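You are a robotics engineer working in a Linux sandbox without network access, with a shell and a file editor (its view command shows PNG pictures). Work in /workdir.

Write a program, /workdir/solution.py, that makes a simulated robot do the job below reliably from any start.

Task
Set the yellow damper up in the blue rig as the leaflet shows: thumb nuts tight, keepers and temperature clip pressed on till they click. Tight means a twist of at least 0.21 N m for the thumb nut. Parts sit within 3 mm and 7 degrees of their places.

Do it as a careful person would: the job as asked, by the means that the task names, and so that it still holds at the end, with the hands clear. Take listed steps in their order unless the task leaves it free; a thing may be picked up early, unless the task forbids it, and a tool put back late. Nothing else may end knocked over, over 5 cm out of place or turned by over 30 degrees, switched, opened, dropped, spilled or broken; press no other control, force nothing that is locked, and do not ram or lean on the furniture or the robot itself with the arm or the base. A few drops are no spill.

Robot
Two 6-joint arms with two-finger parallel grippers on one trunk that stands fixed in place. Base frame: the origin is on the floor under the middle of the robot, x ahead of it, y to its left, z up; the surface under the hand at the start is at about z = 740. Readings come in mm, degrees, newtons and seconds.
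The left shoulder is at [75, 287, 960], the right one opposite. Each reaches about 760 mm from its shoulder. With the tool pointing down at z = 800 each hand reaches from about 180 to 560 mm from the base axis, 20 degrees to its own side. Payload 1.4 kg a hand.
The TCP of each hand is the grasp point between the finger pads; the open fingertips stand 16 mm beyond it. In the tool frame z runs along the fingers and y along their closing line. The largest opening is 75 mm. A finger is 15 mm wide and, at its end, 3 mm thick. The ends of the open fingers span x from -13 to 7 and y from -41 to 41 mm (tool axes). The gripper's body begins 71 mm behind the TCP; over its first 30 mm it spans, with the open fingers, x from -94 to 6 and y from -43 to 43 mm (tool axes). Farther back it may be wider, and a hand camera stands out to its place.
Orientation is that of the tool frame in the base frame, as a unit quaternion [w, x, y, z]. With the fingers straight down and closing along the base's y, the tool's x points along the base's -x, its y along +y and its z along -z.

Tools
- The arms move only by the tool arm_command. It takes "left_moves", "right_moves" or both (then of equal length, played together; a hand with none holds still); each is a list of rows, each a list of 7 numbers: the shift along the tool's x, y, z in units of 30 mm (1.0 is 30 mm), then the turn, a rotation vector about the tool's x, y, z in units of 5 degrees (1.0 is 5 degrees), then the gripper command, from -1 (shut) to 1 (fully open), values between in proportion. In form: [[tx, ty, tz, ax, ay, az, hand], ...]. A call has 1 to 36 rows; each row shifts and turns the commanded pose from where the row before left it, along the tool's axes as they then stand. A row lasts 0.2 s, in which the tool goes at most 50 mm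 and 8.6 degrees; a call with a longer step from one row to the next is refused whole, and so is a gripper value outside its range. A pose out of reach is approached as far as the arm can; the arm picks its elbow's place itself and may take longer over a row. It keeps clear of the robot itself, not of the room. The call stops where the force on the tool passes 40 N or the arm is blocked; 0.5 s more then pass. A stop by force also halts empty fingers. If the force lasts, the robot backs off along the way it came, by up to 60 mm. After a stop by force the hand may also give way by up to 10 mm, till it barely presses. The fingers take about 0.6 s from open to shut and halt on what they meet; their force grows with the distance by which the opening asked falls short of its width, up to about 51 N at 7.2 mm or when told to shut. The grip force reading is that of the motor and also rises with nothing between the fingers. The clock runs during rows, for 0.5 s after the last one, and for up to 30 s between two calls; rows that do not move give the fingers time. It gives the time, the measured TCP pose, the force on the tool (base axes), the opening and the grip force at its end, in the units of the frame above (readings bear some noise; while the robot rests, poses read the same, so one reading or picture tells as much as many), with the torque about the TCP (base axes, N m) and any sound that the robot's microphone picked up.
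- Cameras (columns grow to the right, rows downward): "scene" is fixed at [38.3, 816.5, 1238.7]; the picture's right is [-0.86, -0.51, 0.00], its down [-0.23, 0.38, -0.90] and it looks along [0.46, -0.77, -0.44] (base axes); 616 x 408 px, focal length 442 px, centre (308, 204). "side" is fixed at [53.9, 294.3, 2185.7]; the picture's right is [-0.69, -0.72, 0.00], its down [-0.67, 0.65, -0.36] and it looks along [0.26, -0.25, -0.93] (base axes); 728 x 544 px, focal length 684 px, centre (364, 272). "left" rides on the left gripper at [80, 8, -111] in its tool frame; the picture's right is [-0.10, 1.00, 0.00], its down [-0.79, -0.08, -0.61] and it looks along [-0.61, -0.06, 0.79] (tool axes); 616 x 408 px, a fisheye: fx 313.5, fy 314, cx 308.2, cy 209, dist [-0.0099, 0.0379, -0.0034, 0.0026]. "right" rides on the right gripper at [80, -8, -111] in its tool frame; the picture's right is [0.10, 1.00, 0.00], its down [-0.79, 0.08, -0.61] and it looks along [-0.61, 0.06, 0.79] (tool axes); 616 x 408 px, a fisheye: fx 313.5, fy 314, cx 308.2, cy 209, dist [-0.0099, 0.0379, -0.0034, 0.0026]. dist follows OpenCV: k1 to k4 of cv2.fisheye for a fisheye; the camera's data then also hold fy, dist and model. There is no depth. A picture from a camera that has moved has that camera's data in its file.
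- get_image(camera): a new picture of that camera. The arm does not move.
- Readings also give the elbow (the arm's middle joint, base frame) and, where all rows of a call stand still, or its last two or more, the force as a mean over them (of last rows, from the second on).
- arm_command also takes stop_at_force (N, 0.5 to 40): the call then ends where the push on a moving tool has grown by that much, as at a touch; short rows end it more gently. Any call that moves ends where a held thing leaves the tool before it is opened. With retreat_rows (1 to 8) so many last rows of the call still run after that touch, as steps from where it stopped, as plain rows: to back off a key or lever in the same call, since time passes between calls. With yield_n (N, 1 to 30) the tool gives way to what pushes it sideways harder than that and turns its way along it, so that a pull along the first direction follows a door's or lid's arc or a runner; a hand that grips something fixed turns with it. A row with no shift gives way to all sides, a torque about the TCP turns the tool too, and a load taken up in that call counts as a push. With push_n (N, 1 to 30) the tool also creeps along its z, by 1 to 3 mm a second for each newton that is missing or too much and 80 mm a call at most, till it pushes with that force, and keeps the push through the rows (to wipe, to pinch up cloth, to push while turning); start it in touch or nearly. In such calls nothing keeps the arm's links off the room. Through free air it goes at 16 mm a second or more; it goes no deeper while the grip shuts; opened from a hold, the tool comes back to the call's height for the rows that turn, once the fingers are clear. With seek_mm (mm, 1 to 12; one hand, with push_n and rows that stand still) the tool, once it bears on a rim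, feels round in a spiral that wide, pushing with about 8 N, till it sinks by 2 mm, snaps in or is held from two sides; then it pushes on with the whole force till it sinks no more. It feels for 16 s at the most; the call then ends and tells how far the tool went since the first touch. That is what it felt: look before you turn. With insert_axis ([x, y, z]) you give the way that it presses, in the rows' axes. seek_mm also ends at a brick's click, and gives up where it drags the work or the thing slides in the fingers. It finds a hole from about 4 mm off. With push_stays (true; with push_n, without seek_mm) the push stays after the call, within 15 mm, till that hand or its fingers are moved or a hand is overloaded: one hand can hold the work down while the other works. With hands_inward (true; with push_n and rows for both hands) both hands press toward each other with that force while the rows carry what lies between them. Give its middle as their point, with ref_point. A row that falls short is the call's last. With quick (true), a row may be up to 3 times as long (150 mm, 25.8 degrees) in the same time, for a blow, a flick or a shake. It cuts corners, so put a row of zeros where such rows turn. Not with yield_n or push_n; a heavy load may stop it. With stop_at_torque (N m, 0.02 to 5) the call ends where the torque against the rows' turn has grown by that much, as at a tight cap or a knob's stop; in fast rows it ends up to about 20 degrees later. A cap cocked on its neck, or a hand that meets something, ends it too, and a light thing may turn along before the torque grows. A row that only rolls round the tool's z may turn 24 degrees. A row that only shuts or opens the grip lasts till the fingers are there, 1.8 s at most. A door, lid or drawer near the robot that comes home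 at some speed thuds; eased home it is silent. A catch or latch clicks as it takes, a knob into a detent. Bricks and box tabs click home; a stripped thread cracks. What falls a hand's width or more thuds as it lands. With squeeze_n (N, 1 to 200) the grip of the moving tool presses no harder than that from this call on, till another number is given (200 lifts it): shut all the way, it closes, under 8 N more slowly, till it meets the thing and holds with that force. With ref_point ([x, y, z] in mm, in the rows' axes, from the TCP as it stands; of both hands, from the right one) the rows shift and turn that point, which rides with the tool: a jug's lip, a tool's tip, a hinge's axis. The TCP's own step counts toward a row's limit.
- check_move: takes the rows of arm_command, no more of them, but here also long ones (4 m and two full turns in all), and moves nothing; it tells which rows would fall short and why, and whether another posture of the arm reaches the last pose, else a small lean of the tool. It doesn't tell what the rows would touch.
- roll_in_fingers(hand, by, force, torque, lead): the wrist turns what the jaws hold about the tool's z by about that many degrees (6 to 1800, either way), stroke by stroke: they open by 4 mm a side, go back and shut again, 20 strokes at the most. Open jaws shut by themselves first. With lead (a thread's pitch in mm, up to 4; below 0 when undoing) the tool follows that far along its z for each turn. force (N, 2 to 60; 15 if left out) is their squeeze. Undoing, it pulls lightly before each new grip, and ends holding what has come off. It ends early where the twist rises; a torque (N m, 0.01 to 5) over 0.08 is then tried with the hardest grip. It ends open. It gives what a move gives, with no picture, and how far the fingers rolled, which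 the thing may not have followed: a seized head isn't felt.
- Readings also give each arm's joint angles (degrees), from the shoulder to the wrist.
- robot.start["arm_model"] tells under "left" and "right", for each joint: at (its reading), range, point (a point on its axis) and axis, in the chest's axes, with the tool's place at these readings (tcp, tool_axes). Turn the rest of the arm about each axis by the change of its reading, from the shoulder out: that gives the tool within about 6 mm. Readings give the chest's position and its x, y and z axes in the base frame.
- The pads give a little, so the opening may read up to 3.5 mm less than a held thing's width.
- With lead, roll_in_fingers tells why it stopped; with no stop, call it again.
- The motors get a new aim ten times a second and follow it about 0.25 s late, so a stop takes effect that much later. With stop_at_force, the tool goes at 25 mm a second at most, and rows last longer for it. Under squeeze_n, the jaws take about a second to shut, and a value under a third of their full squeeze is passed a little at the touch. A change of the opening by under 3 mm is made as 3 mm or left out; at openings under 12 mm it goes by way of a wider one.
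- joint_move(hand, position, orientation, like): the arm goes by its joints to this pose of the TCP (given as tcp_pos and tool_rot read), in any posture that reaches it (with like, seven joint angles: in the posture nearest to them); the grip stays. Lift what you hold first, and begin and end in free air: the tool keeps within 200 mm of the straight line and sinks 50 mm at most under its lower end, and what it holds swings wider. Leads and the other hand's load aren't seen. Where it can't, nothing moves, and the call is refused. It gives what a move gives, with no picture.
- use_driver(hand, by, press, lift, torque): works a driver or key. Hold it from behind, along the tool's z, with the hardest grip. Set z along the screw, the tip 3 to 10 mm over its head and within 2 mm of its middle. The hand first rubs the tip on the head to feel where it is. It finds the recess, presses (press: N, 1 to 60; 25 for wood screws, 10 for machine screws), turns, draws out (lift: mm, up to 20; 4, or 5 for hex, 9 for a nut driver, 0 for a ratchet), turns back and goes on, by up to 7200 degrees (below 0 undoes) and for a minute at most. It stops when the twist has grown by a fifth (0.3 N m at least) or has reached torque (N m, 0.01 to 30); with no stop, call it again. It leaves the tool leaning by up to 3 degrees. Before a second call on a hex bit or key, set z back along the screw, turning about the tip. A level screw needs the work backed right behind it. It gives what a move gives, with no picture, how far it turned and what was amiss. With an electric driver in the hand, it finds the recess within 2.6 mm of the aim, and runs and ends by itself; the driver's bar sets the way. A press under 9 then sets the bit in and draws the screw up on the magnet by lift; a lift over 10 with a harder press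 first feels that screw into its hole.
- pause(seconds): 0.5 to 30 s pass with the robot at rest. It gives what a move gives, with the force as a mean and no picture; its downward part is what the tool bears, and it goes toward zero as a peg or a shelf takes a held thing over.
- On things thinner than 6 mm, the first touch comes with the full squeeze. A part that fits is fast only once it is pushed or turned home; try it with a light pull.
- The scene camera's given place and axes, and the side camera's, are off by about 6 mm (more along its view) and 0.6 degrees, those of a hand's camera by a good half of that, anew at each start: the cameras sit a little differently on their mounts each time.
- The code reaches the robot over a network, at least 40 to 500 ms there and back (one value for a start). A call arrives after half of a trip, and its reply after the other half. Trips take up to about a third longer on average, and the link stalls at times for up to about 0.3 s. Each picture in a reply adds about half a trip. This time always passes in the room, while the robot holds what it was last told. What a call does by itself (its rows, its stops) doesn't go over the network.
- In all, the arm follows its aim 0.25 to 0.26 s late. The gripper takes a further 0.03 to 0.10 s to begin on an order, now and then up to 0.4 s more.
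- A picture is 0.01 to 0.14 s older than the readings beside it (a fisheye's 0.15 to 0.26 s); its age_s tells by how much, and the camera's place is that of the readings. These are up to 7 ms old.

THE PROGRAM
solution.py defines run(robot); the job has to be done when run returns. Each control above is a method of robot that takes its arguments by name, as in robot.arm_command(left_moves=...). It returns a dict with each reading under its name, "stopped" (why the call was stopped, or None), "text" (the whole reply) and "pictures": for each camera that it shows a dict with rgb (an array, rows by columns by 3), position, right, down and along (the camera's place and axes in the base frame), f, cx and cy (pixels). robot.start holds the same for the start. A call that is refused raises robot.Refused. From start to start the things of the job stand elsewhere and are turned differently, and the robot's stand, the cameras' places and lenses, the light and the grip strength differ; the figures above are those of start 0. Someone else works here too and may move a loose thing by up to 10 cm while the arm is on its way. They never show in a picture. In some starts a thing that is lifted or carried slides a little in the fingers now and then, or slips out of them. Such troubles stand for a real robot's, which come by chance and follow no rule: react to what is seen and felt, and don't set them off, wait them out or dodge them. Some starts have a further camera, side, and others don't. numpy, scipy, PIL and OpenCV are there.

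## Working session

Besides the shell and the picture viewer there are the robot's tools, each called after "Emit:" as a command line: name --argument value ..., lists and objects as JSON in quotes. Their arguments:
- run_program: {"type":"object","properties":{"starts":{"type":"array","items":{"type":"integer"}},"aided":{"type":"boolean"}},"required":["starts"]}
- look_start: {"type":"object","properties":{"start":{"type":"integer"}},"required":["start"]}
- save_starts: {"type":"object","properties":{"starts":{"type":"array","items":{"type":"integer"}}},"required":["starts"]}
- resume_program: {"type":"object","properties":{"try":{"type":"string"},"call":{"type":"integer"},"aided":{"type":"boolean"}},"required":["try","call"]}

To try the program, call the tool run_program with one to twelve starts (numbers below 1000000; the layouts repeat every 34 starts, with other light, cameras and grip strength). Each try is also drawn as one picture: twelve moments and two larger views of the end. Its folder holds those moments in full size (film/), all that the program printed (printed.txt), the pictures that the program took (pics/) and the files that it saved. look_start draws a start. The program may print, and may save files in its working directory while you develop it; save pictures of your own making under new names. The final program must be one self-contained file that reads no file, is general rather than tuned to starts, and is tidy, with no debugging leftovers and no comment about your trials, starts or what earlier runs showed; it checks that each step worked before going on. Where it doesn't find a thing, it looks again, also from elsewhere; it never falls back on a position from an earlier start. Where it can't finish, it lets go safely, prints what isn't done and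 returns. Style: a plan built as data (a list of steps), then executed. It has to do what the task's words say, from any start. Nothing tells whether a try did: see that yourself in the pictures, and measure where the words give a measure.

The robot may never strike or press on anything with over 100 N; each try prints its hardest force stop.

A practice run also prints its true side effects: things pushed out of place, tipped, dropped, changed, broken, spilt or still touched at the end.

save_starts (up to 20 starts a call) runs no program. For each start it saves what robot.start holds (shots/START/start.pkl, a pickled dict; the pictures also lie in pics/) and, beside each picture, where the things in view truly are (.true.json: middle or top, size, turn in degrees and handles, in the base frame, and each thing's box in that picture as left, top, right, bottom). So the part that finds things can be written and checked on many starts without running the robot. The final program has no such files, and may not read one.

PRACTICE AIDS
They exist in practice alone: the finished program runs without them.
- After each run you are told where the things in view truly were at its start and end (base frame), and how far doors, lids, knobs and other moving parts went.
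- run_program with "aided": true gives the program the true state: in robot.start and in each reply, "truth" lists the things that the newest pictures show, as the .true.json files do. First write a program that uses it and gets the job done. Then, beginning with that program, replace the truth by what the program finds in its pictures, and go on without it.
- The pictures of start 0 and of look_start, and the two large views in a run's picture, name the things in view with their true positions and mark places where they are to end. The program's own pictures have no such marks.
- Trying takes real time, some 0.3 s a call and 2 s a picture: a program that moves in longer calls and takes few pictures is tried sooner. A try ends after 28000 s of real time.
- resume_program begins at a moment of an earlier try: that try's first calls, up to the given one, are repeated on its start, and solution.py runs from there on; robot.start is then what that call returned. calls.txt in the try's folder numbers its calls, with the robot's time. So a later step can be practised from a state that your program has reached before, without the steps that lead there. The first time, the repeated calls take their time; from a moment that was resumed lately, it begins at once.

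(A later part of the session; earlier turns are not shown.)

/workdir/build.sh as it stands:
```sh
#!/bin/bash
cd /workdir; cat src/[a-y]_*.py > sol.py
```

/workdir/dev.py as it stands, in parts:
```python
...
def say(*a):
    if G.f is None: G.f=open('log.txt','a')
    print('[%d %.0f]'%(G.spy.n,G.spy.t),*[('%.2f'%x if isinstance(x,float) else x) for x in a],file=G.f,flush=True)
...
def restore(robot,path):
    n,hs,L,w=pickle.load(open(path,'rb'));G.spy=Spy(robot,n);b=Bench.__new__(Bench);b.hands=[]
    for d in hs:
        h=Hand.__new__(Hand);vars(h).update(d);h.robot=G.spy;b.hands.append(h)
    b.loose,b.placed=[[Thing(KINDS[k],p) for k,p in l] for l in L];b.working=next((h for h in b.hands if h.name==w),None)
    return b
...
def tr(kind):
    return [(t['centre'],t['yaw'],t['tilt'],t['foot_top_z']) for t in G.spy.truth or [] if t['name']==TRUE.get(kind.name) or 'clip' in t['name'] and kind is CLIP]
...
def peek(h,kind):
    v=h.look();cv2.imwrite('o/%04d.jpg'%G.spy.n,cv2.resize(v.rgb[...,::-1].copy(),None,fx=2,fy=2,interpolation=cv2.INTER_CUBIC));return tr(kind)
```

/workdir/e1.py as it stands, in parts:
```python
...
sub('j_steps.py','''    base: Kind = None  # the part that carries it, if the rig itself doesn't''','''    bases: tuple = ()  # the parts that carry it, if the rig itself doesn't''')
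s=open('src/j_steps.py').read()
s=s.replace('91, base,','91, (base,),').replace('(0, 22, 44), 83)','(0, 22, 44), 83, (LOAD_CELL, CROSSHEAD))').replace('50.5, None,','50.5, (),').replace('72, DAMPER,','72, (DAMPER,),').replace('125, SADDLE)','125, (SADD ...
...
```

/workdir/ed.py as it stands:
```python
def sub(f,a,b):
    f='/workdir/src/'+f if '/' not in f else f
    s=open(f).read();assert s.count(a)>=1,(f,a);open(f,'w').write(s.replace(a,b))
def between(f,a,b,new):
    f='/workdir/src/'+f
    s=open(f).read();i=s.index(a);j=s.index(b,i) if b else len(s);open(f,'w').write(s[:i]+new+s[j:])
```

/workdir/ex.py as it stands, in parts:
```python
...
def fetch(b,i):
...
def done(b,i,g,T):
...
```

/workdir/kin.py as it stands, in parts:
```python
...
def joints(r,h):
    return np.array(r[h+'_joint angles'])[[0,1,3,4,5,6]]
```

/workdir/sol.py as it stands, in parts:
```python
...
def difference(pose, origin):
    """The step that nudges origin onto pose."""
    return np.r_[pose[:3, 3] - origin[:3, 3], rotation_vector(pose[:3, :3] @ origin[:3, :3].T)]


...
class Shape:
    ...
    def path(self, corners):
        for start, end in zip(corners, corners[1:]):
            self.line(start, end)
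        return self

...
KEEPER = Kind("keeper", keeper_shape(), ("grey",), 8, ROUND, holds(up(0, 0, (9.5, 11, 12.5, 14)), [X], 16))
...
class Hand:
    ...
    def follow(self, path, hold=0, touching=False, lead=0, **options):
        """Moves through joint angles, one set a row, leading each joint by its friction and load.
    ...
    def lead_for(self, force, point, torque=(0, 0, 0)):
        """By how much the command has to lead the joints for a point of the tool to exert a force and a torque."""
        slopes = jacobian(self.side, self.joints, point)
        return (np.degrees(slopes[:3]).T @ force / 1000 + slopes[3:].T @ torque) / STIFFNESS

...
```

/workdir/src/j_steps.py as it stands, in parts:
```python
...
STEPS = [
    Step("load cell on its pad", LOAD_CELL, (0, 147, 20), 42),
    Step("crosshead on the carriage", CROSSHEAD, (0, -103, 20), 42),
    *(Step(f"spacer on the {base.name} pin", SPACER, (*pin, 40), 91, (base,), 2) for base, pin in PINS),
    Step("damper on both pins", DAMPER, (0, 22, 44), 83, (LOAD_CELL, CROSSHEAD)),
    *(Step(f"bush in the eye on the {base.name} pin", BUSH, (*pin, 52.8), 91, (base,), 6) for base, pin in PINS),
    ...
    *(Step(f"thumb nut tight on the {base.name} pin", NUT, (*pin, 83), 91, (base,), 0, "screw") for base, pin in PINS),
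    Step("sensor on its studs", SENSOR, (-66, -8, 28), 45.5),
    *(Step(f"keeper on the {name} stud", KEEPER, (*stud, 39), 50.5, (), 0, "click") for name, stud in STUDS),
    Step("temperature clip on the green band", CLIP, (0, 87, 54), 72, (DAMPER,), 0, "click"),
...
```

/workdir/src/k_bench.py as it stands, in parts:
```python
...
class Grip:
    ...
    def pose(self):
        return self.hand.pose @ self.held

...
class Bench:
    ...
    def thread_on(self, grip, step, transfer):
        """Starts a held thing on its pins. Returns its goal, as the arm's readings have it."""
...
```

```bash
cd /workdir; cat src/k_bench.py; cat ex.py dev.py solution.py
```

```text
# ---------------------------------------------------------------- the work at the bench

class Setback(Exception):
    """A move didn't come off; the step may be tried again."""


def note(*words):
    pass


@dataclass
class Grip:
    hand: Hand
    thing: Thing
    taken: np.ndarray  # the thing's pose in the tool frame when the fingers shut
    width: float

    def __post_init__(self):
        self.held = self.taken

    @property
    def pose(self):
        return self.hand.pose @ self.held

    def tool_for(self, pose):
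        return pose @ inverse(self.held)


THREAD_PITCH, MOST_TURNING, LAST_STROKE = 1.5, 2600, 12
TIGHT = 0.42  # N m, twice what the leaflet asks
HOPS = [(0, 0), (-2.5, 0), (2.5, 0), (0, 2.5), (0, -2.5), (0, 0), (-5, 0), (5, 0)]  # outward, sideways


def tolerances(kind, sideways, upward):
    """How closely a part has to be brought to a pose, along and about the three axes."""
    extent = np.abs(kind.shape.points).max(0)
    spin = 3 if kind.symmetry == ROUND else np.clip(57 * sideways / extent[:2].max(), 0.25, 1)
    return np.r_[sideways, sideways, upward, np.clip(70 / extent[1::-1], 0.6, 1.5), spin]


class Bench:
    def __init__(self, robot):
        self.hands = [Hand(robot, name) for name in SIDES]
        self.loose, self.placed = [], []
        self.working = None

    def bodies(self, *without):
        return [(RIG, frame())] + [thing.body for thing in self.loose + self.placed if thing not in without]

    def terrain(self, *without):
        return Terrain(self.bodies(*without) + [(PEDESTAL, self.hands[0].base)])

    def park(self, hand):
        hand.swing(backward(hand.side, lookout(hand.side, *PARKING)))

    def survey(self):
        views = []
        for hand in self.hands:
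            hand.fix_aim()
            self.park(hand)
        for hand in self.hands:
            for place in LOOKOUTS:
                hand.swing(backward(hand.side, lookout(hand.side, *place)), 1)
                views.append(hand.look())
            self.park(hand)
        calibrate(self.hands, views)
        for hand in self.hands:
            hand.wood = wood_colour([view for view in views if view.hand is hand])
        self.loose = find_things(views, TO_FIND, [])
        for stand in [thing for thing in self.loose if thing.kind is STAND]:
            self.loose += [Thing(WASHER, stand.pose @ flat(0, y, 19)) for y in (-30, 30)]
        return views

    def travel(self, hand, pose, grip=None):
        """Goes over everything to a pose, with what the hand holds."""
        if self.working not in (None, hand):
            other, self.working = self.working, None
            self.travel(other, other.pose_at(backward(other.side, lookout(other.side, *PARKING))))
        self.working = hand
        points = [finger_points(hand.opening, 0), HOUSING]
        if grip:
            points.append(apply(grip.held, skin_of(grip.thing.kind.shape, 8.0)))
        hand.fix_aim(anew=True)
        path = route(hand, pose, np.vstack(points), self.terrain(grip and grip.thing))
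        if hand.follow(path, 1) or np.abs(hand.joints - path[-1]).max() > 8:
            hand.lose_aim()
            raise Setback("the arm was stopped on its way")

    def inspect(self, hand, point, count=1):
        """Views of a point from above, from different sides."""
        views, tools = [], viewpoints(hand, point, self.terrain())
        sights = (tools @ hand.mount)[:, :3, 3] - point
        sights /= norm(sights)[:, None]
        costs = 12 * (1 - sights[:, 2]) + norm(hand.joints_for(tools) - hand.joints) / 60
        for _ in range(count if len(tools) else 0):
            best = costs.argmin()
            self.travel(hand, tools[best])
            views.append(hand.look())
            costs += 60 * np.maximum(sights @ sights[best] - 0.85, 0)
        return views

    def pick(self, thing, transfer):
        hand, kind = transfer.hand, thing.kind
        hand.opening = min(transfer.width + 2 * GAP, FULL_OPENING)
        self.travel(hand, shifted(thing.pose @ transfer.grasp, 30 * Z))
        view = hand.look()
        spin = 0 if kind.symmetry == ROUND else 60 / kind.shape.reach
        fit = fit_edges([view], [thing.body], thing.pose[:3, 3], (0.8, 0.8, 0.6, 0, 0, spin), self.bodies(thing), (6, 3, 2))
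        seen = nudged(thing.pose, fit.step)
        note("pick look", view, [(kind.shape, seen)], fit)
        if fit.support < 0.35:
            raise Setback("it isn't where it was")
        tool = seen @ transfer.grasp
        for lift, tolerance in ((14, (1.2, 1.2, 4, 2, 2, 1.5)), (0, (1.2, 1.2, 1.3, 1.5, 1.5, 1.5))):
            hand.slide(shifted(tool, lift * Z), hold=1)
            hand.home_in(shifted(tool, lift * Z), FINGER_END, tolerance)
        hand.set_grip(0, 1)
        note("shut", hand.width, transfer.width, difference(hand.pose @ frame(FINGER_END), tool @ frame(FINGER_END)))
        if abs(hand.width + 1 - transfer.width) > 3.5:
            raise Setback("the fingers didn't shut on it")
        pinch = inverse(hand.pose) @ tool @ frame(FINGER_END)
        squared = np.r_[-pinch[1, 3] * Y, np.degrees(np.cross(pinch[:3, 1], Y))]
        grip = Grip(hand, thing, nudged(inverse(hand.pose) @ seen, squared, pinch[:3, 3]), hand.width)
        hand.slide(shifted(hand.pose, 30 * Z), 6)
        return grip

    def sight_rig(self, view):
        """How the rig is seen to be shifted from where the arm's readings have it."""
        eye = view.pose[:3, 3]
        fit = fit_edges([view], [(RIG, frame())], eye, (0.8, 0.8, 0.8, 0.25, 0.25, 0.25), self.bodies()[1:], (5, 3, 2))
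        note("rig", view, [(RIG, nudged(frame(), fit.step, eye))], fit)
        return nudged(frame(), fit.step, eye)

    def sight_held(self, view, grip):
        """Finds how the thing sits in the fingers."""
        tool, shape = grip.hand.pose, grip.thing.kind.shape
        about, axes = apply(tool, FINGER_END), np.kron(np.eye(2), tool[:3, :3]) * (0.8, 0.5, 0.8, 0.5, 1.5, 0.5)
        fit = fit_edges([view], [(shape, tool @ grip.taken)], about, axes @ axes.T, reaches=(8, 4, 2, 2))
        grip.held = inverse(tool) @ nudged(tool @ grip.taken, fit.step, about)
        grip.thing.pose = grip.pose
        note("held", view, [(shape, grip.pose)], fit)

    def sight_base(self, view, rig, base, point):
        """Finds how far a placed part has shifted within its play at a point of it."""
        others = [(shape, rig @ pose) for shape, pose in self.bodies(base)[1:]]
        about = apply(rig, point)
        fit = fit_edges([view], [(base.kind.shape, rig @ base.pose)], about, (1, 0.5, 0, 0, 0, 1), others, (4, 2, 2))
        if fit.support > 0.3:
            base.pose = inverse(rig) @ nudged(rig @ base.pose, fit.step, about)
        note("base", view, [(base.kind.shape, rig @ base.pose)], fit)

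    def goal_on_bases(self, step, target):
        """The target, moved along with the parts that carry it."""
        bases = [thing for thing in self.placed if thing.kind in step.bases]
        if not bases:
            return target
        seats = np.array([next(other.seat for other in STEPS if other.kind is base.kind) for base in bases])
        shifts = (np.array([base.pose[:3, 3] for base in bases]) - seats) * (1, 1, 0)
        spin = np.degrees(np.polyfit(seats[:, 1], -shifts[:, 0], 1)[0]) if len(bases) > 1 else 0
        return nudged(target, np.r_[shifts.mean(0), 0, 0, spin])

    def sight_goal(self, grip, step, target):
        """From one picture: where the held thing has to go, as the arm's readings have it."""
        view = grip.hand.look()
        self.sight_held(view, grip)
        rig = self.sight_rig(view)
        for base in self.placed:
            if base.kind in step.bases:
                self.sight_base(view, rig, base, base.pose[:3, 3])
        return rig @ self.goal_on_bases(step, target)

    def hover(self, grip, pose, sideways, upward):
        tool = grip.tool_for(pose)
        grip.hand.slide(tool, hold=1)
        grip.hand.home_in(tool, grip.held[:3, 3], tolerances(grip.thing.kind, sideways, upward))

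    def dip_onto(self, grip, pose, depth, sideways=0.45):
        """From just above, lowers the held thing through a pose. Returns how far below it it got."""
        hand, point = grip.hand, grip.held[:3, 3]
        line = hand.dip_line(point)[0]
        self.hover(grip, shifted(pose, -3.5 * line), 1.0, 2)
        hand.home_in(grip.tool_for(shifted(pose, (pose[2, 3] - max(grip.pose[2, 3], pose[2, 3] + 1.5)) * line)), point,
                     tolerances(grip.thing.kind, sideways, 1.5))
        before = difference(grip.pose, pose)
        sunk = pose[2, 3] - hand.dip(point, pose[2, 3] - depth)
        note("dip", before[:3] + before[2] * line, before[2:], "->", difference(grip.pose, pose)[:3], hand.force)
        return sunk

    def thread_on(self, grip, step, transfer):
        """Starts a held thing on its pins. Returns its goal, as the arm's readings have it."""
        hand, target, lift = grip.hand, transfer.target, step.entry - step.seat[2]
        self.travel(hand, grip.tool_for(shifted(target, (lift + 12) * Z)), grip)
        self.hover(grip, shifted(self.sight_goal(grip, step, target), (lift + 6) * Z), 1.5, 3)
        for hop in HOPS:
            goal = self.sight_goal(grip, step, target)
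            away = heading(hand.side, apply(inverse(hand.base), goal[:3, 3]))
            sunk = self.dip_onto(grip, shifted(goal, turn(Z, away) @ (*hop, lift)), 8)
            if self.catches_thread(grip, transfer.stroke) if step.finish == "screw" else sunk > 4:
                return shifted(goal, turn(Z, away) @ (*hop, 0))
            hand.slide(grip.tool_for(shifted(goal, (lift + 7) * Z)))
        raise Setback("it wouldn't go on")

    def catches_thread(self, grip, stroke):
        """Gives a nut a first turn on its pin, and tries it with a light pull."""
        hand, centre = grip.hand, grip.pose[:3, 3]
        hand.wheel(hand.pose, centre, 0, -min(stroke, 45), touching=True, lead=hand.lead_for(-3 * Z, grip.held[:3, 3]))
        low = grip.pose[2, 3]
        hand.slide(shifted(hand.pose, 10 * Z), hold=2, touching=True)
        note("pulled", grip.pose[2, 3] - low, grip.pose[:3, 3] - centre)
        return grip.pose[2, 3] - low < 3.5

    def screw_down(self, grip, step, goal, stroke):
        """Turns a nut that has caught its thread, stroke by stroke, till it is tight."""
        hand, turned, free, length = grip.hand, min(stroke, 45), [], stroke
        while turned < MOST_TURNING:
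            nut = shifted(goal, max(step.entry - 1 - THREAD_PITCH * turned / 360 - step.seat[2], 0) * Z)
            tool, centre = grip.tool_for(nut), nut[:3, 3]
            hand.relax()
            hand.set_grip(grip.width + 2 * GAP, 1)
            hand.wheel(tool, centre, wrap(yaw_of(grip.pose) - yaw_of(nut)), length - stroke, 2)
            hand.set_grip(0, 1)
            if abs(hand.width - grip.width) > 3:
                raise Setback("the fingers lost the nut")
            stopped = hand.wheel(tool, centre, length - stroke, -stroke, 3, touching=True,
                                 **{"stop_at_torque": 0.15} if length > LAST_STROKE else {})
            turned += length if not stopped else length / 2
            twist = hand.torque[2] - np.median(free or hand.torque[2])
            note("stroke", length, stopped, turned, hand.torque, twist, grip.pose[:3, 3] - centre)
            if not stopped and twist > TIGHT:
                return
            if not stopped and twist < 0.08:
                free.append(hand.torque[2])
            length = LAST_STROKE if stopped or twist >= 0.08 else stroke
        raise Setback("it doesn't get tight")

    def let_go(self, grip):
        hand = grip.hand
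        hand.relax()
        grip.thing.pose = grip.pose
        hand.set_grip(min(grip.width + 2 * GAP + 1, FULL_OPENING), 2)
        hand.slide(shifted(hand.pose, 30 * Z), 6)


from dev import *
def fetch(b,i):
    step=STEPS[i];hs=b.hands
    while True:
        th=max([t for t in b.loose if t.kind is step.kind],key=lambda t:t.pose[1,3])
        T=plan_transfer(hs,th,step,b.terrain(th));h=T.hand;tl=th.pose@T.grasp
        say('==',step.label,h.name,T.cost,T.width,T.final,T.stroke,'pitch',-np.degrees(np.arcsin(tl[2,0])),'at',apply(T.grasp,FINGER_END))
        g=b.pick(th,T)
        if T.final: return g,T
        b.travel(h,g.tool_for(shifted(T.target,20*Z)),g)
        b.sight_held(h.look(),g);say('set down',b.dip_onto(g,T.target,3,1.0))
        b.let_go(g);th.pose=flat(*th.pose[:2,3],T.target[2,3])@frame(rotation=T.target[:3,:3]);say(tr(th.kind))
def done(b,i,g,T):
    th=g.thing;h=g.hand;b.let_go(g)
    th.pose=b.goal_on_bases(STEPS[i],T.target);b.loose.remove(th);b.placed.append(th)
    if th.kind in(DAMPER,SENSOR): vs=[v for y in (1,-1) for v in b.inspect(h,apply(th.pose,(0,y*(th.kind.shape.reach-20),20)))]
    else: vs=[h.look()]
    for v in vs: v.pose=inverse(b.sight_rig(v))@v.pose
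    f=fit_edges(vs,[th.body],th.pose[:3,3],(2,2,3,.5,.5,2),b.bodies(th))
    for v in vs: note('after',v,[(th.kind.shape,nudged(th.pose,f.step))],f,tr(th.kind))
    th.pose=nudged(th.pose,f.step*(1,1,0,0,0,1))
    dump(b,'c%d'%(i+1))
def simple(b,i):
    st=STEPS[i];g,T=fetch(b,i);goal=b.thread_on(g,st,T);h=g.hand
    if st.kind is DAMPER:
        b.hover(g,shifted(goal,6*Z),1,2);goal=b.sight_goal(g,st,T.target);b.dip_onto(g,goal,3)
    elif st.finish=='screw': b.screw_down(g,st,goal,T.stroke)
    else: h.slide(g.tool_for(shifted(goal,(st.drop-2)*Z)),4,2,touching=True)
    say('down',difference(g.pose,goal),h.force)
    done(b,i,g,T)
import sys;sys.path.insert(0,'/workdir')
import sol
from sol import *
import pickle,time,os,re
np.set_printoptions(suppress=True,precision=2,linewidth=200)
KINDS={k.name:k for k in vars(sol).values() if isinstance(k,Kind)}
TRUE={'load cell':'load cell','crosshead':'crosshead block','damper':'test damper','spacer':'eye spacer','bush':'eye bush','washer':'eye washer','weight':'load weight','sensor':'stroke sensor','saddle':'load saddle','thumb nut':'thumb nut','keeper':'sensor keeper'}
class Spy:
    def __init__(s,robot,n=0): s.r=robot;s.n=n;s.start=robot.start;s.Refused=robot.Refused;s.truth=None;s.t=robot.start.get('time_s',0);s.f=open('calls.log','a')
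    def __getattr__(s,k):
        def call(**kw):
            r=getattr(s.r,k)(**kw);s.n+=1;s.truth=r.get('truth',s.truth);s.t=r.get('time_s',s.t)
            h='left' if 'left_moves' in kw or kw.get('hand')=='left' else 'right'
            if k!='get_image':
                t=r['text'];ex=[l for l in t.split('\n') if not re.match(r'(left|right)[_ ]|time_s|chest',l)]
                s.f.write('%d %s %.1f %s %s F%s T%s w%s %s %s\n'%(s.n,k,s.t,h,r.get(h+'_tcp_pos'),r.get(h+'_ft_force'),r.get(h+'_wrist_torque'),r.get(h+'_grip_width'),{a:(len(b) if 'moves' in a else b) for a,b in kw.items() if a not in('position','orientation','like','hand')},' | '.join(ex)[:600]));s.f.flush()
            return r
        return call
class G: spy=None;k=0;last=None;f=None;views=[]
def say(*a):
    if G.f is None: G.f=open('log.txt','a')
    print('[%d %.0f]'%(G.spy.n,G.spy.t),*[('%.2f'%x if isinstance(x,float) else x) for x in a],file=G.f,flush=True)
def note(*a):
    if len(a)>1 and isinstance(a[1],View):
        v,bodies,fit=a[1:4]
        if G.last is None or G.last[0] is not v:
            G.k+=1;G.last=(v,cv2.resize(v.rgb[...,::-1].copy(),None,fx=2,fy=2,interpolation=cv2.INTER_CUBIC))
            os.makedirs('o',exist_ok=True)
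        im=G.last[1];col=(255,0,255) if a[0]!='rig' else (0,255,0)
        for u in v.project(v.visible_edges(bodies)[0]): cv2.circle(im,tuple(((u+.5)*32-8).astype(int)),12,col,-1,cv2.LINE_AA,4)
        cv2.imwrite('o/%04d.jpg'%G.spy.n,im)
        names={id(k.shape):k.name for k in KINDS.values()}
        with open('views.pkl','ab') as f: pickle.dump(dict(n=G.spy.n,tag=a[0],png=cv2.imencode('.png',v.rgb)[1],free=cv2.imencode('.png',v.free)[1],pose=v.pose,focal=v.focal,centre=v.centre,lens=v.lens,tool=v.pose@inverse(v.hand.mount),hand=v.hand.name,wood=v.hand.wood,bodies=[(names.get(id(s),'rig'),p) for s,p in bodies],truth=G.spy.truth,support=fit.support),f)
        say(a[0],'step',fit.step,'sup',fit.support,'n',fit.count,*a[4:])
    else: say(*a)
sol.note=note
def dump(b,name):
    hs=[{k:v for k,v in vars(h).items() if k!='robot'} for h in b.hands]
    ex={k:v for k,v in vars(b).items() if k not in('hands','loose','placed','working','views')}
    pickle.dump((G.spy.n,hs,[[(t.kind.name,t.pose) for t in L] for L in (b.loose,b.placed)],b.working and b.working.name),open(name+'.pkl','wb'));say('checkpoint',name)
def restore(robot,path):
    n,hs,L,w=pickle.load(open(path,'rb'));G.spy=Spy(robot,n);b=Bench.__new__(Bench);b.hands=[]
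    for d in hs:
        h=Hand.__new__(Hand);vars(h).update(d);h.robot=G.spy;b.hands.append(h)
    b.loose,b.placed=[[Thing(KINDS[k],p) for k,p in l] for l in L];b.working=next((h for h in b.hands if h.name==w),None)
    return b
def fresh(robot):
    G.spy=Spy(robot);return Bench(G.spy)
def tr(kind):
    return [(t['centre'],t['yaw'],t['tilt'],t['foot_top_z']) for t in G.spy.truth or [] if t['name']==TRUE.get(kind.name) or 'clip' in t['name'] and kind is CLIP]
_cmd=Hand.command
def _command(h,aims,hold=0,**o):
    a0,q0=h.aim.copy(),h.joints.copy();r=_cmd(h,aims,hold,**o)
    with open('moves.pkl','ab') as f: pickle.dump(dict(n=G.spy.n,hand=h.name,a0=a0,q0=q0,aims=np.array(aims),hold=hold,q1=h.joints.copy(),F=h.force,T=h.torque,w=h.width,touch=h.touching,stop=r,load=h.load.copy()),f)
    return r
Hand.command=_command
def peek(h,kind):
    v=h.look();cv2.imwrite('o/%04d.jpg'%G.spy.n,cv2.resize(v.rgb[...,::-1].copy(),None,fx=2,fy=2,interpolation=cv2.INTER_CUBIC));return tr(kind)
import sys; sys.path.insert(0,'/workdir')
from ex import *
def run(robot):
    b=restore(robot,'/workdir/runs/021_start0/c9.pkl')
    for i in (9,10,11): simple(b,i)
```

```bash
cd /workdir; ls runs | tail -40; ls runs/031_start0; tail -30 runs/031_start0/log.txt; cat sh.py; cat shots/0/pics/*scene*.true.json 2>/dev/null | head -c 3000; ls shots/0 shots/0/pics
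```

```text
008_start12
008_start19
008_start22
008_start27
008_start3
009_start0
010_start0
011_start0
012_start22
013_start0
013_start27
014_start0
015_start0
016_start0
017_start17
017_start27
017_start3
017_start8
018_start0
018_start27
019_start0
020_start0
020_start12
020_start24
020_start30
020_start32
020_start5
021_start0
022_start0
023_start0
024_start0
025_start0
026_start0
027_start0
028_start0
029_start0
030_start0
030_start3
030_start8
031_start0
c10.pkl
c11.pkl
c12.pkl
calls.log
calls.txt
film
film.png
log.txt
moves.pkl
o
pics
printed.txt
solution.py
views.pkl
[684 1269] stroke 105.00 None 1725.00 [-0.17  0.18  0.12] 0.04 [ 1.03  0.11 -0.51]
[689 1278] stroke 105.00 stopped in row 4 (right hand): the torque grew by the amount asked; the commanded pose is now the measured one 1777.50 [ 0.14  0.21 -0.22] -0.30 [ 1.25 -1.09  0.07]
[695 1288] stroke 12 None 1789.50 [0.14 0.07 0.25] 0.17 [ 0.39  1.18 -1.8 ]
[700 1294] stroke 12 None 1801.50 [ 0.07 -0.07  0.3 ] 0.22 [-0.81  2.08 -1.34]
[705 1301] stroke 12 None 1813.50 [0.04 0.25 0.34] 0.26 [-1.73  2.   -2.08]
[710 1308] stroke 12 None 1825.50 [0.   0.16 0.33] 0.25 [-0.71  1.58 -1.82]
[715 1315] stroke 12 None 1837.50 [0.02 0.16 0.26] 0.18 [-0.11  1.13 -1.62]
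[720 1322] stroke 12 None 1849.50 [0.   0.16 0.27] 0.19 [-0.11  1.1  -1.55]
[725 1328] stroke 12 None 1861.50 [0.03 0.11 0.36] 0.28 [-0.61  1.52 -2.57]
[730 1335] stroke 12 None 1873.50 [0.03 0.05 0.31] 0.23 [ 0.59  0.8  -1.31]
[735 1342] stroke 12 None 1885.50 [0.03 0.06 0.35] 0.27 [-1.07  1.45 -1.7 ]
[740 1349] stroke 12 None 1897.50 [0.11 0.1  0.54] 0.46 [-1.68  2.01 -2.31]
[740 1349] down [  -1.68    2.01   -2.31   -0.88    0.93 -103.09] [-2.5 -2.  -0.2]
[745 1355] rig step [ 0.49 -0.25 -0.46 -0.04 -0.03  0.12] sup 0.72 n 187
[745 1355] after step [-0.4   0.34 -0.48 -0.09 -0.14  0.  ] sup 0.65 n 158 [([514.0, 125.0, 831.0], -163.0, 0, [823.0, 839.0]), ([514.0, -125.0, 831.0], 148.0, 0, [823.0, 839.0])]
[745 1355] checkpoint c11
[745 1355] == sensor on its studs right 4.69 16 True 120.00 pitch 30.00 at [ 0.  5. 13.]
[749 1364] pick look step [ 1.49  0.2  -0.53 -0.    0.   -0.16] sup 0.69 n 330
[752 1369] shut 15.00 16 [-0.05  0.56  0.68  0.05  0.09  0.1 ]
[757 1376] held step [ 0.1  -0.37 -0.5   0.31 -0.07  0.09] sup 0.54 n 156
[757 1376] rig step [ 0.32 -0.14 -0.02 -0.01 -0.15 -0.07] sup 0.61 n 162
[760 1379] held step [ 0.15 -0.21 -0.33  1.   -0.06  0.04] sup 0.52 n 156
[760 1379] rig step [ 0.46 -0.27 -0.04 -0.06 -0.2  -0.08] sup 0.58 n 152
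[768 1392] dip [-0.18 -0.28  0.  ] [4.   0.04 0.41 0.01] -> [-0.15 -0.98 -6.59] [-4.6 -1.2 -0.3]
[769 1394] down [-0.83  1.44  0.85  0.85  0.71 -0.22] [-0.3 -1.7  6.1]
[780 1411] rig step [ 0.66  0.89 -0.43  0.31 -0.15  0.06] sup 0.78 n 536
[780 1411] rig step [ 0.96  0.53 -0.91  0.11 -0.02  0.06] sup 0.76 n 477
[780 1411] after step [ 0.57  0.89  2.78 -0.1  -0.08 -0.07] sup 0.65 n 525 [([449.0, -30.0, 778.0], -90.0, 0, [770.0, 786.0])]
[780 1411] after step [ 0.57  0.89  2.78 -0.1  -0.08 -0.07] sup 0.65 n 525 [([449.0, -30.0, 778.0], -90.0, 0, [770.0, 786.0])]
[780 1411] checkpoint c12
# sh.py run n1,n2,... [cols] [scale] : sheet of overlays
import sys,cv2,numpy as np,glob
d=glob.glob('runs/'+sys.argv[1])[0];ns=sys.argv[2].split(',');cols=int(sys.argv[3]) if sys.argv[3:] else 2;k=float(sys.argv[4]) if sys.argv[4:] else .6
ims=[]
for n in ns:
    im=cv2.imread('%s/o/%04d.jpg'%(d,int(n)))
    if sys.argv[5:]:
        x0,y0,x1,y1=map(int,sys.argv[5].split(','));im=im[y0:y1,x0:x1]
    im=cv2.resize(im,None,fx=k,fy=k,interpolation=cv2.INTER_AREA);cv2.putText(im,n,(5,18),0,.6,(0,255,255),2);ims.append(im)
while len(ims)%cols: ims.append(ims[0]*0)
cv2.imwrite('v/a.png',np.vstack([np.hstack(ims[i:i+cols]) for i in range(0,len(ims),cols)]))
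{"time_s": 0.0, "things": [{"name": "load cell", "centre": [594.0, 312.0, 775.0], "size": [98.0, 36.0, 71.0], "yaw": -65.0, "tilt": 0, "foot_top_z": [740.0, 811.0], "box": [177, 229, 213, 286]}, {"name": "crosshead block", "centre": [373.0, -368.0, 775.0], "size": [59.0, 56.0, 71.0], "yaw": 142.0, "tilt": 0, "foot_top_z": [740.0, 811.0], "box": [404, 149, 433, 179]}, {"name": "test damper", "centre": [298.0, -68.0, 758.0], "size": [284.0, 36.0, 36.0], "yaw": -89.0, "tilt": 0, "foot_top_z": [740.0, 776.0], "box": [383, 190, 433, 250]}, {"name": "eye spacer", "centre": [378.0, 448.0, 746.0], "size": [30.0, 30.0, 12.0], "yaw": 140.0, "tilt": 0, "foot_top_z": [740.0, 752.0], "box": [231, 345, 252, 365]}, {"name": "eye bush", "centre": [646.0, 138.0, 753.0], "size": [29.0, 29.0, 27.0], "yaw": 30.0, "tilt": 0, "foot_top_z": [740.0, 767.0], "box": [225, 212, 238, 227]}, {"name": "eye washer", "centre": [413.0, 335.0, 760.0], "size": [32.0, 32.0, 3.0], "yaw": -57.0, "tilt": 0, "foot_top_z": [759.0, 762.0], "box": [257, 291, 276, 304]}, {"name": "load weight", "centre": [560.0, -331.0, 747.0], "size": [50.0, 50.0, 14.0], "yaw": 106.0, "tilt": 0, "foot_top_z": [740.0, 754.0]}, {"name": "eye spacer", "centre": [398.0, -213.0, 746.0], "size": [30.0, 30.0, 12.0], "yaw": -94.0, "tilt": 0, "foot_top_z": [740.0, 752.0], "box": [385, 185, 397, 194]}, {"name": "eye bush", "centre": [413.0, -89.0, 753.0], "size": [29.0, 29.0, 27.0], "yaw": -24.0, "tilt": 0, "foot_top_z": [740.0, 767.0], "box": [361, 197, 373, 211]}, {"name": "eye washer", "centre": [446.0, 285.0, 760.0], "size": [32.0, 32.0, 3.0], "yaw": -57.0, "tilt": 0, "foot_top_z": [759.0, 762.0], "box": [258, 271, 276, 282]}, {"name": "load weight", "centre": [468.0, -519.0, 747.0], "size": [50.0, 50.0, 14.0], "yaw": 161.0, "tilt": 0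, "foot_top_z": [740.0, 754.0], "box": [396, 147, 412, 156]}, {"name": "stroke sensor", "centre": [350.0, -67.0, 748.0], "size": [216.0, 16.0, 16.0], "yaw": -88.0, "tilt": 0, "foot_top_z": [740.0, 756.0], "box": [368, 197, 404, 238]}, {"name": "load saddle", "centre": [723.0, -280.0, 762.0], "size": [26.0, 92.0, 45.0], "yaw": 171.0, "tilt": 0, "foot_top_z": [740.0, 785.0], "box": [286, 148, 312, 168]}, {"name": "thumb nut", "centre": [474.0, 434.0, 748.0], "size": [30.0, 30.0, 16.0], "yaw": 126.0, "tilt": 0, "foot_top_z": [740.0, 756.0], "box": [189, 316, 209, 334]}, {"name": "sensor keeper", "centre": [339.0, 119.0, 747.0], "size": [16.0, 16.0, 15.0], "yaw": -66.0, "tilt": 0, "foot_top_z": [740.0, 755.0], "box": [355, 250, 363, 260]}, {"name": "thumb nut", "centre": [629.0, -270.0, 748.0], "size": [30.0, 30.0, 16.0], "yaw": 53.0, "tilt": 0, "foot_top_z": [740.0, 756.0], "box": [319, 162, 329, 170]}]}shots/0:
pics
start.pkl

shots/0/pics:
000_left.json
000_left.png
000_left.true.json
000_right.json
000_right.png
000_right.true.json
000_scene.json
000_scene.png
000_scene.true.json
000_side.json
000_side.png
000_side.true.json
```

View /workdir/start0/pics/000_scene.png

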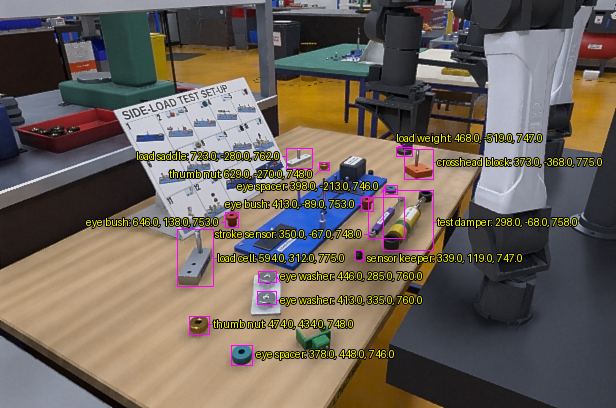

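```bash
cd /workdir; python - <<'E'
from ed import *
sub('src/j_steps.py','(-66, -8, 28), 45.5','(-66, -8, 30), 45.5')
sub('src/j_steps.py','(*stud, 39), 50.5','(*stud, 41), 50.5')
sub('src/k_bench.py','twice what the leaflet asks','twice what the task asks')
E
./build.sh
cat > solution.py <<'E'
import sys; sys.path.insert(0,'/workdir')
from ex import *
def run(robot):
    b=restore(robot,'/workdir/runs/031_start0/c12.pkl')
    say([(t.kind.name,t.pose[:3,3]) for t in b.loose])
    for i in (12,13):
        st=STEPS[i];g,T=fetch(b,i);h=g.hand
        goal=b.thread_on(g,st,T)
        say('pitch',-np.degrees(np.arcsin(h.pose[2,0])),h.joints)
        peek(h,KEEPER)
        q=h.joints.copy();p=g.held[:3,3]
        for F in range(0,36,3):
            r=h.follow([q,q],2,touching=True,lead=h.lead_for(-F*Z,p))
            say(F,r,difference(g.pose,goal),h.force,h.reply.get('sound'),[k for k in h.reply if 'left' not in k and 'right' not in k] if F==0 else '',tr(KEEPER))
            if 'click' in h.reply['text'] or r: say(h.reply['text'][:300]);break
        done(b,i,g,T)
E
```

```text
(no output)
```

Emit:
resume_program --try "031_start0" --call 780 --aided true

```text
start 0: the program ran to its end; ended at 1563 s after 96 calls; force stops 0; side effects: none; picture: runs/032_start0/film.png
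truly, at the start (base frame, mm): load cell middle [594.0, 312.0, 775.0], turned -65.0 degrees; crosshead block middle [373.0, -368.0, 775.0], turned 142.0 degrees; test damper middle [298.0, -68.0, 758.0], turned -89.0 degrees; eye spacer middle [378.0, 448.0, 746.0], turned 140.0 degrees; eye bush middle [646.0, 138.0, 753.0], turned 30.0 degrees; eye washer middle [413.0, 335.0, 760.0], turned -57.0 degrees; load weight middle [560.0, -331.0, 747.0], turned 106.0 degrees; eye spacer middle [398.0, -213.0, 746.0], turned -94.0 degrees; eye bush middle [413.0, -89.0, 753.0], turned -24.0 degrees; eye washer middle [446.0, 285.0, 760.0], turned -57.0 degrees; load weight middle [468.0, -519.0, 747.0], turned 161.0 degrees; stroke sensor middle [350.0, -67.0, 748.0], turned -88.0 degrees; load saddle middle [723.0, -280.0, 762.0], turned 171.0 degrees; thumb nut middle [474.0, 434.0, 748.0], turned 126.0 degrees; sensor keeper middle [339.0, 119.0, 747.0], turned -66.0 degrees; thumb nut middle [629.0, -270.0, 748.0], turned 53.0 degrees
truly, at the end (base frame, mm): load cell middle [514.0, 156.0, 795.0], turned -92.0 degrees; crosshead block middle [514.0, -138.0, 795.0], turned -90.0 degrees; test damper middle [513.0, 0.0, 802.0], turned -90.0 degrees; eye spacer middle [513.0, 125.0, 786.0], turned 80.0 degrees; eye bush middle [513.0, 125.0, 806.0], turned -2.0 degrees; eye washer middle [513.0, 125.0, 821.0], turned -176.0 degrees; load weight middle [560.0, -331.0, 747.0], turned 106.0 degrees; eye spacer middle [514.0, -125.0, 786.0], turned -92.0 degrees; eye bush middle [514.0, -125.0, 806.0], turned -33.0 degrees; eye washer middle [514.0, -126.0, 821.0], turned -155.0 degrees; load weight middle [468.0, -519.0, 747.0], turned 161.0 degrees; stroke sensor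 middle [449.0, -30.0, 778.0], turned -90.0 degrees; load saddle middle [723.0, -280.0, 762.0], turned 171.0 degrees; thumb nut middle [514.0, 125.0, 831.0], turned -163.0 degrees; sensor keeper middle [449.0, 70.0, 790.0], turned -21.0 degrees; thumb nut middle [514.0, -125.0, 831.0], turned 148.0 degrees
```

```bash
cd /workdir; cut -c1-330 runs/032_start0/log.txt; grep -i -n "click\|sound" runs/032_start0/calls.log | cut -c1-400
```

```text
[780 1411] [('leaflet', array([177.22,  57.32,  -0.  ])), ('washer stand', array([-85.32, 332.17,   0.  ])), ('saddle', array([ 208.02, -258.29,   -0.  ])), ('weight', array([  45.34, -309.25,    0.  ])), ('weight', array([ -47.95, -497.14,    0.  ])), ('temperature clip', array([-197.26,  377.8 ,    9.7 ])), ('keeper', array([-
[780 1411] == keeper on the left stud left 3.52 16 True 90.00 pitch 15.00 at [ 0.  0. 14.]
[787 1432] pick look step [ 1.27 -1.24  0.78  0.    0.    0.  ] sup 0.74 n 88
[790 1436] shut 15.00 16 [ 0.5  -1.01  0.78 -0.19 -0.33  0.02]
[795 1444] held step [-0.16 -0.14 -0.28  0.02  0.08  0.  ] sup 0.66 n 55
[795 1444] rig step [ 0.33  0.14  0.    0.08 -0.06  0.03] sup 0.81 n 835
[799 1448] held step [-0.24 -0.19 -0.26  0.02  0.19  0.  ] sup 0.67 n 56
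[799 1448] rig step [ 0.18  0.06  0.19  0.1  -0.05 -0.06] sup 0.80 n 855
[809 1464] dip [ 0.24 -0.23  0.  ] [ 3.89 -0.28  0.07 -0.72] -> [ 0.68 -0.78 -1.06] [-5.1  2.6  4.8]
[812 1466] held step [-0.26 -0.17 -0.25  0.04  0.23  0.01] sup 0.64 n 56
[812 1466] rig step [ 0.97 -0.34  0.08 -0.01 -0.24  0.01] sup 0.81 n 844
[815 1471] dip [ 0.03 -0.44  0.  ] [ 5.49 -0.16  0.11  0.1 ] -> [ 0.35 -1.44 -6.63] [-1.2  1.   4.2]
[815 1471] pitch 15.10 [30.17 43.68 83.46 39.27 91.97 14.11]
[818 1474] 0 None [ 0.58 -1.48  2.8   0.19  0.62 -0.19] [0.  1.6 3.6] None ['stopped', 'text', 'time_s', 'chest position', 'chest axes', 'truth', 'pictures'] [([449.0, 70.0, 791.0], -21.0, 0, [783.0, 798.0])]
[819 1475] 3 None [ 0.55 -1.48  2.69  0.19  0.62 -0.19] [0.8 0.5 5.3] None  [([449.0, 70.0, 791.0], -21.0, 0, [783.0, 798.0])]
[820 1477] 6 None [ 0.48 -1.27  2.4   0.26  0.63 -0.18] [0.4 1.  8.1] None  [([449.0, 70.0, 791.0], -21.0, 0, [783.0, 798.0])]
[821 1478] 9 None [ 0.41 -1.24  2.2   0.27  0.66 -0.18] [0.6 0.8 9.7] None  [([449.0, 70.0, 791.0], -21.0, 0, [783.0, 798.0])]
[822 1480] 12 None [ 0.32 -1.16  1.9   0.29  0.69 -0.18] [-0.7  1.7  8.8] None  [([449.0, 70.0, 791.0], -21.0, 0, [783.0, 798.0])]
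[823 1481] 15 None [ 0.04 -1.    1.68  0.32  0.73 -0.18] [ 2.4 -0.5 10.9] None  [([449.0, 70.0, 791.0], -21.0, 0, [783.0, 798.0])]
[824 1482] 18 None [ 0.03 -0.9   1.52  0.4   0.71 -0.19] [-0.1  0.4 11.6] None  [([449.0, 70.0, 791.0], -21.0, 0, [783.0, 798.0])]
[825 1484] 21 None [-0.09 -0.83  1.19  0.42  0.74 -0.19] [ 0.1  0.8 14. ] None  [([449.0, 70.0, 791.0], -21.0, 0, [783.0, 798.0])]
[826 1485] 24 None [-0.18 -0.77  1.02  0.44  0.77 -0.19] [-0.5  1.  17.5] None  [([449.0, 70.0, 791.0], -21.0, 0, [783.0, 798.0])]
[827 1487] 27 None [-0.41 -0.63  0.7   0.47  0.82 -0.18] [ 0.6  0.5 19.2] None  [([449.0, 70.0, 791.0], -21.0, 0, [783.0, 798.0])]
[828 1488] 30 None [-1.19 -0.19 -0.41  0.63  0.94 -0.2 ] [-0.5  1.1 22.3] None  [([449.0, 70.0, 791.0], -21.0, 0, [783.0, 798.0])]
[829 1490] 33 None [-2.54  1.02 -2.65  0.9   1.2  -0.17] [-1.2  1.4 24.7] None  [([449.0, 70.0, 790.0], -21.0, 0, [782.0, 797.0])]
[834 1496] rig step [ 0.3  -0.57  0.22  0.   -0.16 -0.05] sup 0.80 n 857
[834 1496] after step [0.41 0.08 1.23 0.05 0.   0.  ] sup 0.66 n 88 [([449.0, 70.0, 790.0], -21.0, 0, [782.0, 797.0])]
[834 1496] checkpoint c13
[834 1496] == keeper on the right stud right 5.06 16 True 105.00 pitch 7.50 at [ 0.  0. 14.]
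[840 1510] pick look step [ 0.99 -0.59  0.23  0.    0.   -0.  ] sup 0.79 n 35
[843 1515] shut 15.00 16 [ 0.21  0.75 -0.42 -0.08 -0.1   0.39]
[848 1526] held step [ 0.11  0.07 -0.01  0.15 -0.16 -0.  ] sup 0.69 n 41
[848 1526] rig step [ 0.09  0.17 -0.76  0.01  0.11  0.01] sup 0.69 n 487
[851 1529] held step [ 0.12  0.06 -0.02  0.15 -0.17 -0.  ] sup 0.67 n 41
[851 1529] rig step [ 0.51  0.38 -0.08  0.08 -0.06  0.03] sup 0.71 n 491
[857 1538] dip [0.34 0.52 0.  ] [ 3.3  -0.11  0.18 -0.32] -> [-0.87 -0.42 -6.89] [-3.1 -1.9  2. ]
[857 1538] pitch 6.09 [ 23.94  49.08  74.33  55.58  87.78 -21.3 ]
[860 1541] 0 None [-0.37 -0.33  2.69 -0.77  1.16  0.52] [-3.3 -1.7 -0.6] None ['stopped', 'text', 'time_s', 'chest position', 'chest axes', 'truth', 'pictures'] [([449.0, 70.0, 790.0], -21.0, 0, [782.0, 797.0])]
[861 1543] 3 None [-0.68 -0.28  1.94 -0.72  1.19  0.52] [1.5 1.  2.8] None  [([449.0, 70.0, 790.0], -21.0, 0, [782.0, 797.0])]
[862 1544] 6 None [-0.27 -0.04  2.26 -0.68  1.12  0.46] [-2.2 -1.3  5.9] None  [([449.0, 70.0, 790.0], -21.0, 0, [782.0, 797.0])]
[863 1546] 9 None [-0.28 -0.05  2.2  -0.68  1.12  0.46] [-2.6 -1.3  7.7] None  [([449.0, 70.0, 790.0], -21.0, 0, [782.0, 797.0])]
[864 1547] 12 None [-0.28 -0.05  2.2  -0.68  1.12  0.46] [-1.9 -0.4  8.9] None  [([449.0, 70.0, 790.0], -21.0, 0, [782.0, 797.0])]
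[865 1548] 15 None [-0.39 -0.1   1.92 -0.68  1.13  0.46] [-1.2 -0.9 12.5] None  [([449.0, 70.0, 790.0], -21.0, 0, [782.0, 797.0])]
[866 1550] 18 None [-0.56 -0.1   1.7  -0.68  1.15  0.36] [-0.1 -0.5 15.9] None  [([449.0, 70.0, 790.0], -21.0, 0, [782.0, 797.0])]
[867 1551] 21 None [-0.56 -0.1   1.7  -0.68  1.15  0.36] [-1.2  0.1 19. ] None  [([449.0, 70.0, 790.0], -21.0, 0, [782.0, 797.0])]
[868 1553] 24 None [-0.56 -0.1   1.7  -0.68  1.15  0.36] [-2.9 -1.9 22.6] None  [([449.0, 70.0, 790.0], -21.0, 0, [782.0, 797.0])]
[869 1554] 27 None [-0.56 -0.1   1.7  -0.68  1.15  0.36] [-2.3 -1.7 24.9] None  [([449.0, 70.0, 790.0], -21.0, 0, [782.0, 797.0])]
[870 1556] 30 None [-0.57 -0.07  1.7  -0.68  1.15  0.37] [-2.8 -1.8 26. ] None  [([449.0, 70.0, 790.0], -21.0, 0, [782.0, 797.0])]
[871 1557] 33 None [-1.21 -0.35  1.24 -0.73  1.25  0.37] [-1.8 -0.7 27.4] None  [([449.0, 70.0, 790.0], -21.0, 0, [782.0, 797.0])]
[876 1563] rig step [ 0.75  0.37 -0.83  0.17 -0.14  0.06] sup 0.64 n 500
[876 1563] after step [ 0.39  0.42  2.13 -0.04 -0.01  0.  ] sup 0.70 n 89 [([449.0, 70.0, 790.0], -21.0, 0, [782.0, 797.0])]
[876 1563] checkpoint c14
```

```bash
cd /workdir; grep -h -i "thud\|heard\|sound\|click" runs/*/calls.log runs/*/printed.txt runs/*/log.txt 2>/dev/null | cut -c1-300 | head; sed -n '44,52p' runs/032_start0/calls.log | cut -c1-300; ls runs/032_start0/o; python sh.py 032_start0 817,834,859,876 2 0.6
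```

```text
829 arm_command 1489.6 left [443.4, 73.2, 801.5] F[-1.2, 1.4, 24.7] T[-0.05, -0.11, -0.02] w14.8 {'left_moves': 4} heard: snap
829 arm_command 1489.6 left [443.4, 73.2, 801.5] F[-1.2, 1.4, 24.7] T[-0.05, -0.11, -0.02] w14.8 {'left_moves': 4} heard: snap
830 arm_command 1491.1 left [446.6, 71.5, 806.4] F[-0.3, 0.4, 2.5] T[-0.03, 0.0, -0.01] w14.8 {'left_moves': 4} 
831 arm_command 1492.5 left [445.8, 71.7, 806.2] F[-1.6, 0.2, 0.4] T[0.0, -0.04, -0.03] w25.8 {'left_moves': 3} 
832 arm_command 1494.3 left [445.6, 72.1, 833.8] F[0.0, 0.7, -0.9] T[-0.02, -0.02, 0.01] w25.8 {'left_moves': 6} 
833 pause 1495.5 right [174.8, -549.9, 961.5] F[0.5, -0.4, 0.5] T[-0.03, 0.01, -0.01] w26.0 {'seconds': 0.5} 
835 joint_move 1496.8 left [444.9, 72.6, 834.3] F[0.3, -0.5, -2.1] T[-0.02, -0.04, 0.03] w25.8 {} 
836 arm_command 1503.1 left [177.6, 552.8, 960.6] F[1.1, 2.4, 0.8] T[0.03, 0.03, 0.07] w25.8 {'left_moves': 28} 
837 joint_move 1504.0 right [174.9, -549.6, 961.6] F[1.3, -1.1, 0.3] T[0.0, 0.03, 0.05] w26.0 {} 
838 arm_command 1509.3 right [490.1, -289.3, 789.5] F[-0.1, -1.6, 0.5] T[0.03, 0.02, -0.01] w26.0 {'right_moves': 23} 
0787.jpg
0795.jpg
0799.jpg
0812.jpg
0817.jpg
0834.jpg
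0840.jpg
0848.jpg
0851.jpg
0859.jpg
0876.jpg
```

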